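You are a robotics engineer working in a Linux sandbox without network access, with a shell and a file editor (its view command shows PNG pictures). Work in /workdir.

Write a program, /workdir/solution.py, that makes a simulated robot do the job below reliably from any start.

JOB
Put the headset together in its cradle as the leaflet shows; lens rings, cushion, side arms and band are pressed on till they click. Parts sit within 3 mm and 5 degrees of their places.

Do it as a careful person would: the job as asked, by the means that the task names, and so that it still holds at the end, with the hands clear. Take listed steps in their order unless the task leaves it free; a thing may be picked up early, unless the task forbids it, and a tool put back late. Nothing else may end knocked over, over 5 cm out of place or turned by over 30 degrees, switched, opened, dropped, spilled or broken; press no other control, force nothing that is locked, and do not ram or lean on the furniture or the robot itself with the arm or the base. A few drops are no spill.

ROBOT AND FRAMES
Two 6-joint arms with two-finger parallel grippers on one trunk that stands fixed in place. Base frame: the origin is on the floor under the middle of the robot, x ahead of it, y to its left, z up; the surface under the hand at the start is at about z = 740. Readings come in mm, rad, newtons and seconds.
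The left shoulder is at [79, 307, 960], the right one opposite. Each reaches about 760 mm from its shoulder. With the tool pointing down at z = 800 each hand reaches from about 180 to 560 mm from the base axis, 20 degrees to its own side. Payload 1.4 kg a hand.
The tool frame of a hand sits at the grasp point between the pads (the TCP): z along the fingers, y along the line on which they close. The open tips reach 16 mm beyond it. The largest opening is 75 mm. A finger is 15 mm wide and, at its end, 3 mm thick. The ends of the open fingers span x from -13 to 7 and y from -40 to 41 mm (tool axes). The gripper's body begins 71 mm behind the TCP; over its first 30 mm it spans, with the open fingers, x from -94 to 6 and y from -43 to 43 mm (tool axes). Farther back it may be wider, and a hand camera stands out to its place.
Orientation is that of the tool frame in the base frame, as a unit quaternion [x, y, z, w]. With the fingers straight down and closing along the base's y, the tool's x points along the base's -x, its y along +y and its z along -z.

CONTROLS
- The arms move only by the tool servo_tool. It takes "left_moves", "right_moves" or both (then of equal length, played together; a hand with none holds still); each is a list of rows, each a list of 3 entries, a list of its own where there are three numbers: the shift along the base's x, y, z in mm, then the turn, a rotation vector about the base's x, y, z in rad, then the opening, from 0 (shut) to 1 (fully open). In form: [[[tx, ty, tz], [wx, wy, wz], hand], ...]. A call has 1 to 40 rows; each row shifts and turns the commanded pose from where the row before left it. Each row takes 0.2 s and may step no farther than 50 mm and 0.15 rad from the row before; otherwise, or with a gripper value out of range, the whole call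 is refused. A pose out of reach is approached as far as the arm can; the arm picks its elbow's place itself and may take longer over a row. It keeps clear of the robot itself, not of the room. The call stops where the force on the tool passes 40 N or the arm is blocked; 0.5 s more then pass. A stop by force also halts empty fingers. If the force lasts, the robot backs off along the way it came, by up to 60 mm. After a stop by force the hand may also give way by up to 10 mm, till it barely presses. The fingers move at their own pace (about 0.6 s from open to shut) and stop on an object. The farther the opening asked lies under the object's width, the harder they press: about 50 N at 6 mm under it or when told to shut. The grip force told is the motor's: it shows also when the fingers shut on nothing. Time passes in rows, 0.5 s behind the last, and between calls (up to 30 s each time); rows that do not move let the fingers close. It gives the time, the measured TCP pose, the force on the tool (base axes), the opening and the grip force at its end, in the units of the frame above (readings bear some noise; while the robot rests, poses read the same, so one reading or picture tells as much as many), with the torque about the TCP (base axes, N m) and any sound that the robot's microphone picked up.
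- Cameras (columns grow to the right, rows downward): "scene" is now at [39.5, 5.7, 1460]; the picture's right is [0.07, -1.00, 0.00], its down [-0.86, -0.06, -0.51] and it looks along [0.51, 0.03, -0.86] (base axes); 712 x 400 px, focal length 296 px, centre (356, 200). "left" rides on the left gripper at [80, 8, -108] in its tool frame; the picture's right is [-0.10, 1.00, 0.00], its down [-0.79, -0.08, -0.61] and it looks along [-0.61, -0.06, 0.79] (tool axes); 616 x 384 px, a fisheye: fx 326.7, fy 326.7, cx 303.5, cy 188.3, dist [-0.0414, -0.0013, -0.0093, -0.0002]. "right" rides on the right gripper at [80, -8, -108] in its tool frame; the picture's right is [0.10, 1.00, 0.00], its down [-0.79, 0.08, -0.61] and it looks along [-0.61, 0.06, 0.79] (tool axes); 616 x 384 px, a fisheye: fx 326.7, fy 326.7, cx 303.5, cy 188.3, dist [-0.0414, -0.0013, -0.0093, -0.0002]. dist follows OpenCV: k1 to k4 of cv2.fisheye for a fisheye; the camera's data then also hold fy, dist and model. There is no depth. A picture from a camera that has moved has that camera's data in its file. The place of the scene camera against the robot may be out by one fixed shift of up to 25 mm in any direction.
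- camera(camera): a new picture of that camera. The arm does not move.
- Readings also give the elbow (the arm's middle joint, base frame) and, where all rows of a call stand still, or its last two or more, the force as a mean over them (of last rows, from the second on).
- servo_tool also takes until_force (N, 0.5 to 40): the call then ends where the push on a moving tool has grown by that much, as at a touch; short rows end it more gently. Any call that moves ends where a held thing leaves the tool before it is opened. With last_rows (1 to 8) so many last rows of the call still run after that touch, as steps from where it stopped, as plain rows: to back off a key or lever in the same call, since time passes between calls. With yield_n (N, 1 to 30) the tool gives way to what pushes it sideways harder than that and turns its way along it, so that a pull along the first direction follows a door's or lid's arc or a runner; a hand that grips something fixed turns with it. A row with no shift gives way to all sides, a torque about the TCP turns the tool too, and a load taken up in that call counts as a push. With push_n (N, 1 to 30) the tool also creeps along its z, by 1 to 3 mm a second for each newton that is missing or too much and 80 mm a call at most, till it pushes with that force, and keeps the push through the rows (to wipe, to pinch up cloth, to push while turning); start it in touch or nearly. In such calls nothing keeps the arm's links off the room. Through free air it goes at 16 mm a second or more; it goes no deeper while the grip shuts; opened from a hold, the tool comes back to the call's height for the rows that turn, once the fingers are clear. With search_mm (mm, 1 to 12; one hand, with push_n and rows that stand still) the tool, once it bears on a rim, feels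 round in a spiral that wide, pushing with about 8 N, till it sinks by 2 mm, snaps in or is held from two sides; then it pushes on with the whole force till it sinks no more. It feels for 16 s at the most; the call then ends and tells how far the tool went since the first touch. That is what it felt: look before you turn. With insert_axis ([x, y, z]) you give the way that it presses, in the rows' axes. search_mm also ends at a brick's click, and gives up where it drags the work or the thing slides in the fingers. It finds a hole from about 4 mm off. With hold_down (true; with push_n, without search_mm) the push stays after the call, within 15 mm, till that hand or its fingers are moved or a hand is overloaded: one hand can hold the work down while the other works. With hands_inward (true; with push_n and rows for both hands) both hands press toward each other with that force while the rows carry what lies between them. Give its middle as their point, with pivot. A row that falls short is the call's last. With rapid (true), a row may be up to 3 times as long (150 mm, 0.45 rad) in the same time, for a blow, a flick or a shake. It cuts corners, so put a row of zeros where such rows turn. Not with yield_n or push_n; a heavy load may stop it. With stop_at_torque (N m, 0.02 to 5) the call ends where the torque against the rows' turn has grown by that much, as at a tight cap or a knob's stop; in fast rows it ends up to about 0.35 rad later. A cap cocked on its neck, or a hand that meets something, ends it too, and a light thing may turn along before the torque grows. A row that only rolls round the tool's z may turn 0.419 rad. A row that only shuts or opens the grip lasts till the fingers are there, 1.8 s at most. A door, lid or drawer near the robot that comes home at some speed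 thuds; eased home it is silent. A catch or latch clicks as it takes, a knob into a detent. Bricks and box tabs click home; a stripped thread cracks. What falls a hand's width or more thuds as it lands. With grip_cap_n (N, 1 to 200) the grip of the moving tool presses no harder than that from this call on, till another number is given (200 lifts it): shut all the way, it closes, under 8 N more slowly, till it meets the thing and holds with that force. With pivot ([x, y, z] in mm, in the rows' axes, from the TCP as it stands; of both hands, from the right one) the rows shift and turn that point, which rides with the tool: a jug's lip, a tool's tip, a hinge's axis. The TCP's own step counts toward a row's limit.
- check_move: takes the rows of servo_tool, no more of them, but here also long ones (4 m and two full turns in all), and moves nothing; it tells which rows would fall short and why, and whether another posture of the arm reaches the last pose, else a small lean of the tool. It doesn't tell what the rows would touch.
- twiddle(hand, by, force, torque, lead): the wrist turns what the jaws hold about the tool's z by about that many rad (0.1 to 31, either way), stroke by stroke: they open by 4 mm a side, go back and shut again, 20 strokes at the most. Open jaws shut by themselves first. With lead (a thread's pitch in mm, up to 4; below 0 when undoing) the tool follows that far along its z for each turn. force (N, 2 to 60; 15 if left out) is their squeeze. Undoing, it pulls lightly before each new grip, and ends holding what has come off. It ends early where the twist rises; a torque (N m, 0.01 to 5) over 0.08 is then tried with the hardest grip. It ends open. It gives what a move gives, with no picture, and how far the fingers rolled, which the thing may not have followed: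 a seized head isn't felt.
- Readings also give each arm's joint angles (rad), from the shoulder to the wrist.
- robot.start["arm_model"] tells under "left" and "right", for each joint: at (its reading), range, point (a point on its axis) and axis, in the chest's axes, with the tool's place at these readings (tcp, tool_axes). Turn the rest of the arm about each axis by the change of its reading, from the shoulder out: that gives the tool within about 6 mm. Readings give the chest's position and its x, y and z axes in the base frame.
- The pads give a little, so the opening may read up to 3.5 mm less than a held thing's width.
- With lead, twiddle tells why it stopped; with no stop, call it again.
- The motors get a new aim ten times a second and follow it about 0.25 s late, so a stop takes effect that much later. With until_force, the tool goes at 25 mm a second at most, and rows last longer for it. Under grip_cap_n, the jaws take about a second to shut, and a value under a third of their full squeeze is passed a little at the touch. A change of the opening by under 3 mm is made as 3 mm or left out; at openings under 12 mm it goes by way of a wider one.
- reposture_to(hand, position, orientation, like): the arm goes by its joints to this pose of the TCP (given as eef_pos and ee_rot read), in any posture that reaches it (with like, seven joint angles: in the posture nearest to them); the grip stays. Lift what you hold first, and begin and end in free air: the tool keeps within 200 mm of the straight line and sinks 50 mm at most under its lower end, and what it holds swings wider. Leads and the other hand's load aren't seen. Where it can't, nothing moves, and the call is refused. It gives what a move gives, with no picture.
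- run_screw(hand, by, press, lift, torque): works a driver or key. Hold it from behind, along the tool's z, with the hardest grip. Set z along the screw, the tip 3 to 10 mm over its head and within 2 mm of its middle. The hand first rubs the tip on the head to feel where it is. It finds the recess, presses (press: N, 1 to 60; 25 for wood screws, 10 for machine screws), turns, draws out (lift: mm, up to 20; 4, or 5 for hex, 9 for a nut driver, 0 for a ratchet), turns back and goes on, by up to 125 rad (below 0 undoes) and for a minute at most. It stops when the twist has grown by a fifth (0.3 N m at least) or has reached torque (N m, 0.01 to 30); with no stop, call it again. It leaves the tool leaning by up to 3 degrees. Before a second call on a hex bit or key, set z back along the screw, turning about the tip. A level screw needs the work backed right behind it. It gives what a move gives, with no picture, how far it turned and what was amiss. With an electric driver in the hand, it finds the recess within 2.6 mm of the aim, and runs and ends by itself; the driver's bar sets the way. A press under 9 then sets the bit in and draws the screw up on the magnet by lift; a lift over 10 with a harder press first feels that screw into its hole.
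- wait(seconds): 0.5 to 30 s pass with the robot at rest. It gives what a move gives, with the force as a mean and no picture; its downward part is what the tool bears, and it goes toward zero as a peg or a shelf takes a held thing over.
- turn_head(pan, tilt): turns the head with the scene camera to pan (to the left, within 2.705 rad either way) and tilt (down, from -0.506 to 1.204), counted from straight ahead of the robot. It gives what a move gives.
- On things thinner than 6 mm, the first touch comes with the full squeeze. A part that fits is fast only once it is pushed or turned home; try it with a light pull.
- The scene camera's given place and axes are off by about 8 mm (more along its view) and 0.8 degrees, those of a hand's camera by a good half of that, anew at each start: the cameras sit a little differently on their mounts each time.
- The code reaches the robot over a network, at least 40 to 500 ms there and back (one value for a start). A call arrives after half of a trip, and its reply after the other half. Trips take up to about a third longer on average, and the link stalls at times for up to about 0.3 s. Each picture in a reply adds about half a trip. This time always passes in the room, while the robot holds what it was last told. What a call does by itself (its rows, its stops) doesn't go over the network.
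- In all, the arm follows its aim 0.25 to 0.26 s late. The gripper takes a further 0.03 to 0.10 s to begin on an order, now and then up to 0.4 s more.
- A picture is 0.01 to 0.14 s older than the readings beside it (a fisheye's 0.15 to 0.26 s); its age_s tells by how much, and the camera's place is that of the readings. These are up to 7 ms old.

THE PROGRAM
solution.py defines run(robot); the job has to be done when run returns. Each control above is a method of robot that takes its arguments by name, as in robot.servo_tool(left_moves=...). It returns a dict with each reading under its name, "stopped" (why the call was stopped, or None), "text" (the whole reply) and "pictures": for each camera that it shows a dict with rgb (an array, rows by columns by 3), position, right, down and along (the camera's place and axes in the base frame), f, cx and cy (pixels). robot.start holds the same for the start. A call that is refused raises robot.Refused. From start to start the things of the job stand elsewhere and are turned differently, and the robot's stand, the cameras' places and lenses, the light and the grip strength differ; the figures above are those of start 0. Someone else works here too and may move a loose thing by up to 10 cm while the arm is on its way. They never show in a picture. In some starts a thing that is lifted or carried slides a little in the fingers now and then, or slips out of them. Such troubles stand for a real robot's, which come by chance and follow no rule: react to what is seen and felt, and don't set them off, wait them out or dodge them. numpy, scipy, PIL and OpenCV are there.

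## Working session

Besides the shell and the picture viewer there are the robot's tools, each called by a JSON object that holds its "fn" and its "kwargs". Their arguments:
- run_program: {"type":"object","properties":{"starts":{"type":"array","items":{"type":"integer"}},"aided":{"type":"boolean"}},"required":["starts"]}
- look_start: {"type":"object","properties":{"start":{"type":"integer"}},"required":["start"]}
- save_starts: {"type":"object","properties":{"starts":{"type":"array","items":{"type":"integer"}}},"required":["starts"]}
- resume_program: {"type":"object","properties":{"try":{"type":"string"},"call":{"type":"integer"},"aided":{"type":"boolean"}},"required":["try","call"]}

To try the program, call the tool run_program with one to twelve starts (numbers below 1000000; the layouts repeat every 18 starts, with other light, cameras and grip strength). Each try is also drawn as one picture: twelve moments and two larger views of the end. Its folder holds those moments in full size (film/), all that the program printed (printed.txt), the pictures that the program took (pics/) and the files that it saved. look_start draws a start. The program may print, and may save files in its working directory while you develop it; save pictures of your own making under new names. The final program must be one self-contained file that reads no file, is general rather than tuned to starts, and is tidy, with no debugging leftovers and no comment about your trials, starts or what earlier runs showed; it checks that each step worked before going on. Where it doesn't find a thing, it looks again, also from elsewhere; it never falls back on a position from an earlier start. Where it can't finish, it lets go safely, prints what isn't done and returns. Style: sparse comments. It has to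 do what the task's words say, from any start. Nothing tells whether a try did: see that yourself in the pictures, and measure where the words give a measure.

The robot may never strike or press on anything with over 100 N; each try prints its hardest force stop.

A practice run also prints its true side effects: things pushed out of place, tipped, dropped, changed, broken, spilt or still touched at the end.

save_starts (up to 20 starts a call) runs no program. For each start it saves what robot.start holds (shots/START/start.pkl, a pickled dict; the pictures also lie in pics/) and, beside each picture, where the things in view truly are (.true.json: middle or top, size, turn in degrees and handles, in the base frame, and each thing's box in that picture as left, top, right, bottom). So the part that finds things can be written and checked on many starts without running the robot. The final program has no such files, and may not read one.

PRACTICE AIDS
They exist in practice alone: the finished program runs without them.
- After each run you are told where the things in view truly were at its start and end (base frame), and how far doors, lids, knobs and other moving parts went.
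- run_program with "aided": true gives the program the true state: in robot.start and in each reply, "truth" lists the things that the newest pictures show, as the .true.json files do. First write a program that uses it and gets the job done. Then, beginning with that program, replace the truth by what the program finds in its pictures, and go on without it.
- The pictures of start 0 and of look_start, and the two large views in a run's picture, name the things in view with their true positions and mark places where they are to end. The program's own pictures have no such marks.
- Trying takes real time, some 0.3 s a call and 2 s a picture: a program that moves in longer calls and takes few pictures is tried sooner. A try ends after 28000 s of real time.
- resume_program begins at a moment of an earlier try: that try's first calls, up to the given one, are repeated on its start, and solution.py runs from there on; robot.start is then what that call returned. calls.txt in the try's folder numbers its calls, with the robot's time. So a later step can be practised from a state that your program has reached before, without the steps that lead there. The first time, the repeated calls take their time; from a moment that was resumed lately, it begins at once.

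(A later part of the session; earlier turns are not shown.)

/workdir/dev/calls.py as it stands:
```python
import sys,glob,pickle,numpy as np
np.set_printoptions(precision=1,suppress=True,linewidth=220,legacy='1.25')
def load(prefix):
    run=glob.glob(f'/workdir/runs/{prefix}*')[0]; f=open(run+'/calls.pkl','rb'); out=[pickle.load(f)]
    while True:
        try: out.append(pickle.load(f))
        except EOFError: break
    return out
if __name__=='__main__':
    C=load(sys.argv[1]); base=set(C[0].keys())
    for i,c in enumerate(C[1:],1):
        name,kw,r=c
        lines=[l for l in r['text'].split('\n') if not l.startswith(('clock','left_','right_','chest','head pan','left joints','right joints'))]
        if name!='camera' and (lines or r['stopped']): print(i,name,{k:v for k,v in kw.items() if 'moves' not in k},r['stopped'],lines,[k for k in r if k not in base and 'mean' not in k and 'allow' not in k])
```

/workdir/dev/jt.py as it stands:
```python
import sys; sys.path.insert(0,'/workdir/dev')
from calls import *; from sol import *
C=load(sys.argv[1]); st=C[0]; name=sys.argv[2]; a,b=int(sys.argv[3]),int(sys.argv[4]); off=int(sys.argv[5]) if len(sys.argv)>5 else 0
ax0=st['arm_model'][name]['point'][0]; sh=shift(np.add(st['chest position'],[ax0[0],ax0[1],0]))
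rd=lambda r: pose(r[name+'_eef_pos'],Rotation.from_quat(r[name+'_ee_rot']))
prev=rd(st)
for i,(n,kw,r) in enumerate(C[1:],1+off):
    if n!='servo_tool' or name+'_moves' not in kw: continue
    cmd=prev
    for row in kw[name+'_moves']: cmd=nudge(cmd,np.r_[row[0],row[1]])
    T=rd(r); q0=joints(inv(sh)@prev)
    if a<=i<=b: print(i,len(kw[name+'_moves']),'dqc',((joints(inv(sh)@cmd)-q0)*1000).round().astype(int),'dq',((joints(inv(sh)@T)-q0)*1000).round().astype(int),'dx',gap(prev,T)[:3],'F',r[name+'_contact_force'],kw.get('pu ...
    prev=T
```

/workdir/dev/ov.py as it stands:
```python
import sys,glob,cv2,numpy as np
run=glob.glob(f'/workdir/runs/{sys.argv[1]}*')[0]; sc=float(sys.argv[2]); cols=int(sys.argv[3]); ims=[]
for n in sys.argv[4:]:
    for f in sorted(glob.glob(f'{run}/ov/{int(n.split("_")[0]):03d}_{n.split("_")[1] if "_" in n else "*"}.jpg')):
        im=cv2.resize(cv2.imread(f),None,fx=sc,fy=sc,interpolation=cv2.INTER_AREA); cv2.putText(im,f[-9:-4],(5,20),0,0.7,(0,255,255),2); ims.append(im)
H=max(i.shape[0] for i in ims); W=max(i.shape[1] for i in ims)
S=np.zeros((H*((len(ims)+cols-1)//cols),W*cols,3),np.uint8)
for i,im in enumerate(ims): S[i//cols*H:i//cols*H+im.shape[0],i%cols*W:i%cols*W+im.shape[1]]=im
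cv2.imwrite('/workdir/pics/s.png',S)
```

```bash
cd /workdir && ./nv 018 22 | head -150
```

```text
[22] lens ring left 3.99 9
[31] width 45.20 46.80 60.10 [1.8 -1.9 0.6 -0.2 -0.3 0 ]
[34] watching True [-243 -142 127.9]
[36] seen [1.7 -2.3 32.5 -0.5 -0.9 -0.5] (0.74 167) [-2.5 0.2 -0 -0.2 -0.5 0.6]
[42] seen [-0.7 0.1 15.3 -0.1 0.1 -0 ] (0.86 175) [-2.5 0.2 -0.1 -0.3 -0.6 0.6]
[44] lean 6.20 3 [-1.4 -0.9 5.7 0.1 0.1 -0.2] [-6.2, 2.8, 1.5]
[46] seen [-0.1 0.5 6.4 0 0.2 -0.1] (0.90 164) [-2.3 0.2 -0.2 -0.1 -0.5 0.5]
[47] lean 0 3 [-0.9 -1 0.1 0.1 0.2 -0.2] [0.6, 0.2, 3.4]
[50] seen [0.5 0.1 1.8 -0.1 -0 -0.2] (0.91 161) [-2.3 0.2 -0.3 -0.1 -0.4 0.5]
[51] lean 0 10 [-1.1 -1.5 -1.5 0 0.3 -0.3] [4.0, -1.5, 9.5]
[53] lean 0 15 [-1.7 -0.6 -3 0 0.3 -0.2] [2.5, -1.4, 14.5]
[55] heard snap
[55] lean 0 20 [-3.4 -0.1 -5.9 0.2 0.8 -0.3] [-3.2, 0.3, 17.1]
[58] seen [0 0 0.7 -0.3 -0.1 -0.1] (0.93 157) [-2.3 0.3 -0.2 -0.2 -0.3 0.5]
[59] lean 0 0 [-1 -1.2 -0.6 0.1 -0 -0.1] [-6.1, 3.2, -0.4]
[61] seen [0.1 0.1 0.7 -0.1 -0.1 -0.1] (0.94 159) [-2.2 0.3 -0.4 -0.1 -0.3 0.5]
[62] opened [-0.8 -1.3 0.5 -0.1 -0.1 -0.1]
[65] seen [0 0.1 0.7 -0.5 0.3 2.8] (0.98 164) 
[65] lens ring right 4.47 10
[79] width 45.70 46.80 60.30 [-1.3 -0.6 -0.9 -0 -0.1 0 ]
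[82] watching True [-196.7 199.6 127.9]
[84] seen [1.1 -0.1 31.8 0.7 -0.6 -0.7] (0.78 163) [0.3 0.2 -0.9 0.5 -0.6 0.6]
[88] seen [0.2 -0.3 16.5 -0.2 0.1 -0.1] (0.71 158) [0.5 0.2 -1.1 0.5 -0.4 0.5]
[92] lean 6.20 3 [-2 -1.4 1.4 -0.3 0.4 -0.1] [1.4, 1.2, 0.8]
[94] seen [-0.4 -0.1 2.5 -0.1 0.2 0.5] (0.83 153) [0.6 0.2 -1.1 0.4 -0.4 0.4]
[95] lean 0 3 [-0.3 -0.9 1 -0.2 0.2 0.1] [2.8, 2.5, 5.0]
[98] seen [-0 0.3 2.1 0.2 -0.2 0.2] (0.84 154) [0.6 0.1 -1.2 0.4 -0.5 0.2]
[99] lean 0 10 [-1.3 -0.2 0.1 -0.1 0 -0 ] [3.6, 2.1, 10.6]
[101] lean 0 15 [-1.3 -2.1 -1.9 -0.3 0.2 -0.1] [1.7, 0.6, 14.4]
[103] heard snap
[103] lean 0 20 [-3.2 -3.7 -4.4 -0.7 0.7 -0.1] [-0.7, -0.5, 19.2]
[106] seen [-0 0 0.8 0.4 -0.1 0.4] (0.83 153) [0.7 0.2 -1.1 0 -0.7 0.1]
[107] lean 0 0 [-0.4 0.5 1.5 0 -0 0.2] [2.3, 1.2, -0.1]
[109] seen [0 0 0.8 0.4 0 0.5] (0.81 149) [0.7 0.2 -1.1 -0.3 -0.8 0 ]
[110] opened [-0.1 -0.5 0.3 0.3 0.1 0.2]
[113] seen [-0.1 0.1 0.8 0.3 0.2 1.8] (0.93 176) 
[113] spacer left 4.73 50
[124] width 5.80 7.10 60 [0.6 0.6 -0.6 -0 -0.1 0.1]
[127] watching True [76.1 -270 139.9]
[129] seen [1.3 -1.8 39.7 0.3 -0.6 0.5] (0.94 858) [0.3 0.1 0.3 -0 -0 0.1]
[132] seen [-2.1 -1.5 24.3 0.3 0.3 -0.2] (0.96 905) [0.3 0.2 0.2 -0 0 0.1]
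[136] lean 18 3 [-1.5 -0.7 14.6 -0.3 0.3 -0.1] [2.1, -2.9, 1.1]
[138] seen [-0.4 0.2 14.5 -0.3 0.3 -0 ] (0.96 881) [0.4 0.2 0.2 -0 0 0.1]
[139] lean 7.50 3 [-1.9 -1.8 6.7 -0.3 0.3 -0.3] [0.0, -0.5, 0.8]
[140] lean 0.50 3 [-2.2 -1.6 -0.2 -0.2 0.4 -0.3] [0.5, -0.3, 1.9]
[141] lean 0 3 [-2.2 -1.6 -0.2 -0.2 0.4 -0.3] [-0.7, -0.2, 1.5]
[144] seen [0.7 -0.1 0.4 0 0.3 -0.1] (0.89 789) [0.4 0.2 0.1 -0 0 0.1]
[145] lean 0 0 [0.6 -1.9 2.1 -0.2 -0.3 -0.3] [4.3, -3.7, 0.0]
[147] seen [0.8 0 0.6 -0 0.2 -0.1] (0.90 736) [0.3 0.2 0.1 -0.1 -0 0.1]
[148] opened [0.4 -1.7 1.2 -0 -0.3 -0.2]
[151] seen [0.7 0 0.3 0 0.2 -0.1] (0.89 942) 
[151] cushion left 4.08 8
[162] width 10.40 9 60 [0.3 -0.1 -0.8 0 -0.3 -0.1]
[165] watching True [0.3 -319.6 141.2]
[167] seen [1.9 0.7 26.3 0 0.3 3.7] (0.82 821) [-0.4 2.3 -0.4 -1.1 0.2 -3.6]
[171] seen [-0.8 -1 14.9 0.1 -0.2 -0.3] (0.80 823) [-0.4 2.3 -0.4 -1.2 0.3 -3.6]
[176] lean 6 3 [-1.8 0.8 3.5 0.2 0.3 0.2] [1.0, -1.6, 1.4]
[178] seen [-0.7 0.9 4.6 0.2 0.1 0.1] (0.82 790) [-0.3 2.3 -0.4 -1.2 0.4 -3.5]
[179] lean 0 3 [-1.1 0.4 1.4 0.2 0.2 0.1] [0.7, -1.0, 3.0]
[182] seen [-0.1 0.6 2.1 -0 0.1 0 ] (0.79 800) [-0.3 2.3 -0.4 -1.2 0.5 -3.5]
[183] lean 0 10 [-2.8 -0.3 -1.9 0.3 0.7 -0.1] [3.0, -0.8, 10.9]
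[185] lean 0 15 [-4.3 1.1 -3.8 0.2 0.9 -0.1] [1.9, -3.0, 14.2]
[187] lean 0 20 [-5.9 0.5 -5.4 0.3 1.2 -0.1] [0.0, -1.4, 17.7]
[188] heard snap
[190] seen [0.2 0.4 1.1 -0.1 0.2 0 ] (0.82 794) [-0.2 2.2 -0.4 -1.2 0.7 -3.4]
[191] lean 0 0 [-0.7 0.6 0.2 -0.1 0.3 -0 ] [0.2, -0.5, 1.0]
[193] seen [0.2 0.4 1.1 -0.1 0.1 0 ] (0.81 795) [-0.2 2.2 -0.4 -1.3 0.8 -3.4]
[194] opened [0.2 0.4 1.4 -0 0 0 ]
[197] seen [0.3 0 1 -0.2 0.1 -0.2] (0.87 1005) 
[197] side arm right 2.82 22
[207] width 8.10 8.80 60.20 [-1.4 -0.5 -1.2 -0.1 0.1 -0.1]
[210] watching True [-0.2 282.3 171.1]
[212] seen [8 0.8 72.4 0.4 -5.8 -0.8] (0.56 144) [-12 0.1 0.9 0.4 -6 1.2]
[216] seen [1.1 0.3 27.1 0.1 -0.2 -0.4] (0.38 107) [-12 0.1 0.9 0.4 -6 1.2]
[218] lean 20.90 3 [0.7 0.4 26 0.2 -0.2 0 ] [-0.9, -0.9, 3.5]
[220] seen [1.2 0.3 27 0.3 -0.4 0 ] (0.40 104) [-12 0.1 0.9 0.4 -6 1.2]
[221] lean 20.90 3 [0.6 0.7 26 0.1 -0.3 0 ] [0.7, 0.3, 3.8]
[223] seen [1.2 0.4 27 0.2 -0.4 0 ] (0.46 103) [-12 0.1 0.9 0.4 -6 1.2]
[224] lean 20.90 3 [0.2 1.5 26 0.1 -0.3 0.2] [2.8, 0.5, 3.5]
[226] seen [1.2 0.4 27 0.2 -0.4 0 ] (0.39 104) [-12 0.1 0.9 0.4 -6 1.2]
[227] lean 20.90 3 [-0 0.5 25.9 0.1 -0.1 0.1] [-1.0, -0.8, 1.7]
[229] seen [1.2 0.4 27 0.2 -0.4 0 ] (0.40 105) [-12 0.1 0.9 0.4 -6 1.2]
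[230] lean 20.90 3 [-0.4 1.3 26.2 0.1 -0.1 0.1] [-1.0, -1.1, 1.6]
[232] seen [1.2 0.2 27.2 0.1 -0.3 -0.1] (0.51 103) [-12 0.1 0.9 0.4 -6 1.2]
[233] lean 20.90 3 [-0.2 1.4 26.4 -0 0.1 0.1] [-0.9, -0.8, 1.6]
[235] seen [1 0.4 27.2 -0.1 -0 -0.1] (0.38 97) [-12 0.1 0.9 0.4 -6 1.2]
[236] lean 20.90 3 [0.3 0.6 26.4 -0 0.1 -0.1] [0.6, -0.2, 1.9]
[238] seen [1 0.4 27.2 -0.1 -0 -0.1] (0.45 110) [-12 0.1 0.9 0.4 -6 1.2]
[239] lean 20.90 3 [0.3 -0.1 25.7 -0.1 0.1 0.2] [1.9, 2.3, 5.3]
[241] seen [1 0.5 27.2 -0.1 -0.1 0.1] (0.54 111) [-12 0.1 0.9 0.4 -6 1.2]
[242] lean 20.90 3 [1 -0.8 26.6 -0 0 0.1] [2.4, 1.3, 3.9]
[244] seen [1.2 0.7 27.3 0.1 -0.6 0 ] (0.57 112) [-12.2 0.4 0.9 0.3 -6.5 1.4]
[245] lean 20.90 3 [-0 -0.7 26 0.1 0.2 0 ] [-4.2, -1.5, 1.2]
[247] seen [0.8 0.7 27.7 0.1 -0.3 -0.1] (0.55 110) [-12.5 0.6 0.6 0.3 -6.8 1.6]
[248] lean 20.90 3 [0.6 -0.8 26.7 0.2 0.4 -0.1] [-2.5, -0.7, 0.7]
[250] seen [0.9 0.7 27.5 0.2 0.2 -0 ] (0.52 111) [-12.5 0.6 0.6 0.3 -6.8 1.6]
[251] lean 20.90 3 [0.8 -1.2 26.7 0.3 0.4 -0.2] [-0.5, 0.3, 2.8]
[253] seen [0.8 0.6 27.5 0.3 0.3 -0 ] (0.52 111) [-12.5 0.6 0.6 0.3 -6.8 1.6]
[254] lean 20.90 3 [0.4 -0.3 26.7 0.3 0.4 -0.1] [1.0, 1.3, 5.0]
[256] seen [0.8 0.6 27.6 0.3 0.3 -0 ] (0.53 111) [-12.5 0.6 0.6 0.3 -6.8 1.6]
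[257] lean 20.90 3 [0.3 -0.4 26.2 0.3 0.4 -0.1] [3.4, 2.4, 5.0]
[259] seen [0.9 0.6 27.5 0.3 0.3 0 ] (0.53 110) [-12.5 0.6 0.6 0.3 -6.8 1.6]
[260] lean 20.54 3 [-0 0.6 25.9 0.3 0.2 0.1] [2.8, 1.6, 5.4]
[261] lean 13.54 3 [0.4 1.4 26.2 0.3 -0 0.1] [2.4, 0.8, 8.7]
[262] lean 6.54 3 [-0.3 1 25.3 0.3 -0.1 0.1] [-1.2, -0.8, 10.3]
[263] lean 0 3 [-0.4 1 24.8 0.3 -0.1 0.1] [2.1, 1.2, 13.2]
[266] seen [1.5 0.9 27.6 0.4 -1.2 0.5] (0.50 111) [-12.5 0.6 0.6 0.3 -6.8 1.6]
[267] lean 0 10 [-0.6 0.6 23.5 0.3 -0.7 0.5] [0.0, -0.9, 18.8]
[269] lean 0 15 [-0.4 0.3 22.1 0.4 -0.5 0.6] [-5.4, -2.4, 21.2]
[271] lean 0 20 [-2.5 -0.8 19.5 0.1 0 0.5] [-2.5, -1.6, 24.8]
[273] lean 0 25 [-5 -1.5 13.5 -0.1 0.6 0.4] [-0.2, -0.3, 29.0]
[275] !! right [] stopped in row 2 (right hand): the arm was blocked; the commanded pose is now the measured one
[275] lean 0 30 [5.1 3.2 26.5 0.8 -1.8 0.6] [-0.2, 0.6, 3.2]
[278] seen [5.7 2.6 27.6 0.6 -1.9 0.4] (0.43 109) [-12.5 0.6 0.6 0.3 -6.8 1.6]
[279] lean 0 0 [4.6 2.5 24.4 0.5 -1.5 0.5] [-0.7, -1.7, 12.2]
[281] seen [5.9 2.6 27.5 0.5 -1.8 0.4] (0.39 110) [-12.5 0.6 0.6 0.3 -6.8 1.6]
[282] opened [-12.3 -6.3 -7.8 -1.5 2.4 0.3]
[285] seen [0 0 0 0 0 0] (0.0, 0) 
[285] side arm left 2.67 25
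[297] width 7.90 8.80 59.30 [0.1 0.8 0.1 -0 0.5 0.3]
[300] watching True [-12.2 -276.5 179 ]
[302] seen [-2.9 -5.3 69.5 -0.9 -0 -4.2] (0.72 151) [-0.8 -1.2 -1.3 3.2 -0.2 2 ]
[306] seen [0.5 2.8 28 0 0.2 0.1] (0.65 107) [-0.6 -0.9 -1.5 3 -0.1 2 ]
[309] lean 20.90 3 [-0.2 -0.6 21.6 0.1 0.1 -0.2] [1.2, -0.9, 2.8]
[311] seen [-0.4 -0.9 21.4 0.2 0.3 0 ] (0.71 96) [-0.4 -0.7 -1.7 2.7 0 1.9]
[312] lean 14.35 3 [-0.4 -0.1 20.6 0.1 0 -0 ] [-1.4, -0.2, 6.1]
[313] lean 7.35 3 [1.4 -1.4 19.3 0.1 -0.6 -0.5] [-2.7, 1.7, 8.1]
[314] lean 0.35 3 [2.2 -0.1 18.7 0.5 -0.9 -0.5] [-5.0, 2.1, 11.9]
[315] lean 0 3 [2.4 0.3 18.8 0.5 -0.9 -0.4] [-4.0, 1.5, 12.1]
[318] seen [0.4 -0.3 20.8 1.4 -1.3 0.3] (0.68 97) [-0.2 -0.4 -2.2 2.3 0.4 1.8]
[319] lean 0 10 [-1.1 -0.6 15.5 1.3 -0.7 -0.6] [-8.3, 1.4, 20.1]
[320] heard snap
[322] seen [-2.2 -0.8 -0.5 0.2 0.5 -0.9] (0.68 74) [0.3 -0.6 -2.8 2.4 0.5 1.6]
[323] lean 0 0 [-2.5 1.4 1.1 0.3 0.5 -0.7] [0.3, 0.7, 0.6]
[325] seen [-1.3 -1 -0 -0 -0.1 -1.1] (0.70 73) [0.4 -0.7 -3.1 2.4 0.8 1.4]
[326] heard snap
[326] opened [-2.5 1.8 1.4 0.1 0.7 -0.3]
[329] seen [0.5 -0.4 -0.3 -0.2 0.2 -0.2] (0.85 121) 
[329] band right 3.58 26
[343] width 41.60 42.60 59.90 [1.5 -0 0.1 0.2 -0.2 0 ]
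[347] watching True [-243.5 141.5 157.5]
[349] seen [-11.9 -13.6 27.5 -6.4 1.3 -2.1] (0.53 490) [0 0 0 0 0 0]
[355] seen [3.1 -10.9 28 -2.6 -0.4 -2 ] (0.0, 0) [0 0 0 0 0 0]
[360] lean 25 3 [-1.1 -8 18.5 -1.4 1 -1 ] [-3.6, -2.2, -1.1]
[362] seen [2.1 -9 20.5 -3.4 0.2 -0.8] (0.61 468) [-1.2 -0.6 0.1 0.1 -0.2 -0.5]
[363] lean 25 3 [-1.4 -7 13.5 -0.5 1.3 -1 ] [0.0, -2.5, -0.1]
[365] seen [-0.5 -8.5 13.8 -2.7 1.1 -0.9] (0.65 464) [-1.5 -0.6 0.4 0.1 0.4 -0.5]
[366] lean 6.80 3 [-2.3 -5.5 2.6 -0.4 1.5 -0.8] [2.5, -1.4, 2.4]
[367] lean 0 3 [-1.9 -3.2 1.2 0.2 1.2 -0.4] [-0.2, -2.2, 2.1]
[370] seen [-3.8 -1.5 0.1 -0.3 1.6 0.3] (0.71 462) [-1.8 -0.7 0.7 0.1 0.4 -0.5]
```

```bash
cd /workdir && python3 dev/ov.py 018 0.62 2 212 220 311; ./nv 018 370 | head -30; ./nt 018 197 "find|settle" | head -8
```

```text
[370] seen [-3.8 -1.5 0.1 -0.3 1.6 0.3] (0.71 462) [-1.8 -0.7 0.7 0.1 0.4 -0.5]
[371] lean 0 10 [-0.3 -1.5 -3.6 0.7 1.2 -0.1] [1.5, -1.9, 7.4]
[373] lean 0 15 [-1.9 -0.6 -15.8 0.4 2.2 0.1] [-0.3, -2.4, 8.5]
[375] lean 0 20 [-7.2 -15.5 -31.6 -2.4 4.5 -1.3] [-2.5, -5.2, 12.8]
[377] lean 0 25 [-8.9 -22.6 -36 -2.9 5.2 -1.8] [-1.5, -7.3, 15.3]
[379] lean 0 30 [-14.4 -37.6 -45.7 -5.1 7.5 -2.7] [1.3, -9.9, 22.4]
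[382] seen [-17.1 -46.3 -51.4 -6.1 8.7 -3.7] (0.0, 0) [-1.8 -0.7 0.7 0.1 0.4 -0.5]
[383] lean 0 0 [-6.8 -34.9 -32.3 -5.2 4.9 -3.6] [4.8, -5.7, 0.0]
[385] seen [-9.1 -38.8 -30.8 -5.7 5.4 -3.6] (0.0, 0) [-1.8 -0.7 0.7 0.1 0.4 -0.5]
[386] opened [-2.6 8.8 -8.5 1.5 0.4 1.4]
[389] seen [0 0 0 0 0 0] (0.0, 0) 
[391] end 1083s real, 50s cpu
[197] study {cradle: (0.98, 383), visor: (0.61, 348), spacer: (0.9, 251), cushio: (0.87, 1005), side a: (0.93, 146), lens r: (0.94, 62)} [-0. -0.6 -0.6 -0.2 -0.1 0. ] [-0.2 0.5 -0.1 -0. -0.1 0. ]
[197] seen [0.3 0. 1. -0.2 0.1 -0.2] (0.8715299895806468, 1005) 
[197] == checkpoint next 533s real, 32s cpu
[197] side arm right 2.82 22
[200] study {spacer: (1.0, 99), cushio: (0.9, 458), side a: (0.87, 119)} [1.9 0.9 0.9 -0.2 -0.4 0.2]
[203] study {side a: (0.97, 116)} [-0.2 0.6 0.9 0.6 -0.5 -0.1]
[206] at grasp [-1.3 -0.4 -0.9 -0.1 0.1 -0.1] [-1.2, -0.7, 1.3]
[207] width 8.10 8.80 60.20 [-1.4 -0.5 -1.2 -0.1 0.1 -0.1]
```

View /workdir/pics/s.png

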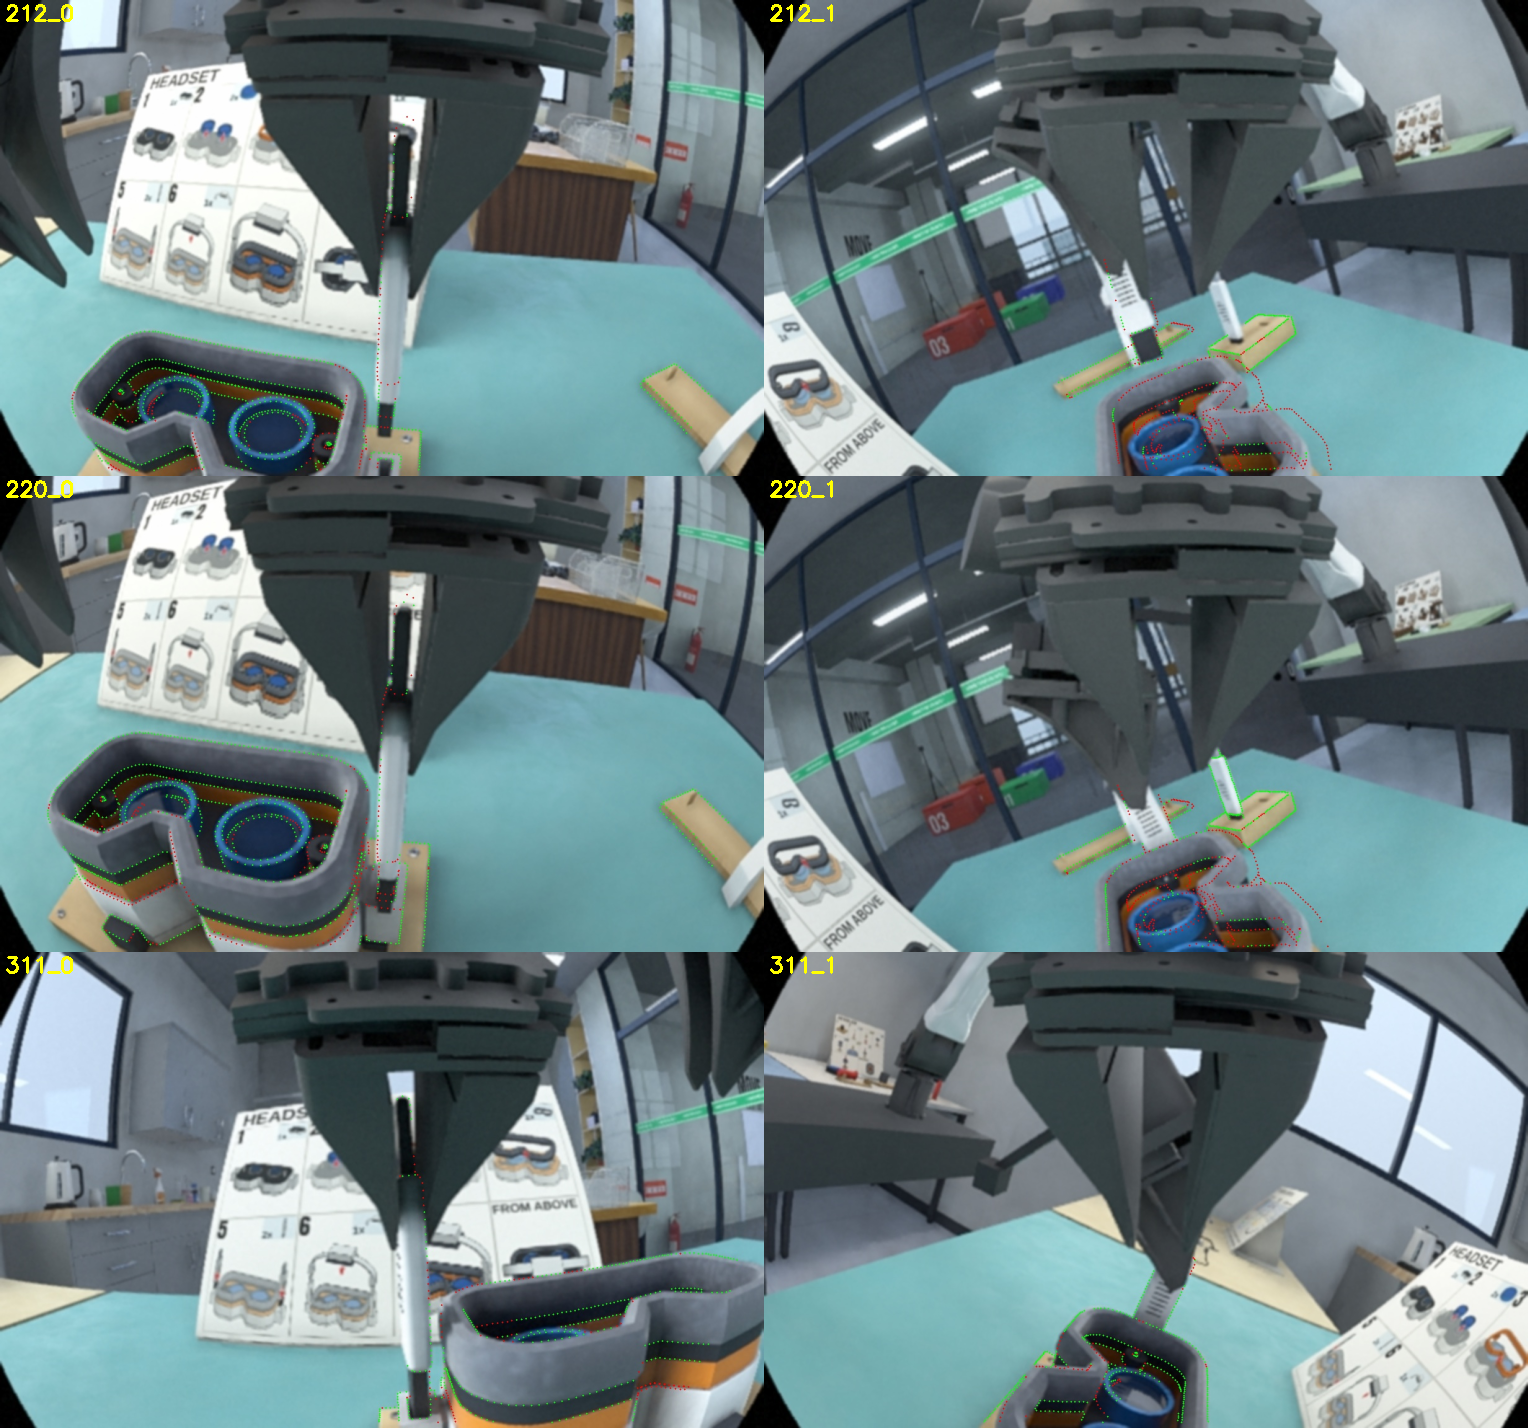

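```bash
cd /workdir && python3 dev/calls.py 018 | cut -c1-200 | grep -E "heard|reach" ; python3 dev/jt.py 018 left 318 328 | sed -e 's/  */ /g'; python3 dev/ov.py 018 0.62 2 329 349 362
```

```text
55 servo_tool {} None ['heard: snap'] ['heard']
103 servo_tool {} None ['heard: snap'] ['heard']
188 servo_tool {} None ['heard: snap'] ['heard']
320 servo_tool {} None ['heard: snap', 'stops so far: 1'] ['heard', 'stops so far']
326 servo_tool {} None ['heard: snap', 'stops so far: 1'] ['heard', 'stops so far']
319 2 dqc [ 6 21 48 85 -47 -16] dq [ -1 5 3 -5 -12 -9] dx [-1.1 -1.4 -3.1] F [-8.3, 1.4, 20.1] 
320 12 dqc [0 0 0 0 0 0] dq [ 15 37 14 -30 -41 4] dx [ -1.1 1.1 -18.6] F [-0.2, 0.2, 10.4] 
323 5 dqc [ -1 2 -76 -171 42 -13] dq [ 2 -6 0 -3 11 -2] dx [1.8 1.8 3.7] F [0.3, 0.7, 0.6] 
326 1 dqc [0 0 0 0 0 0] dq [ 1 1 -1 -2 3 4] dx [0.9 0.5 0.4] F [-1.6, 1.1, -0.5] 
327 10 dqc [ -71 -214 104 144 52 56] dq [ -72 -197 98 113 58 57] dx [-42.6 -2.4 35.2] F [2.9, -1.1, -0.5] 
```

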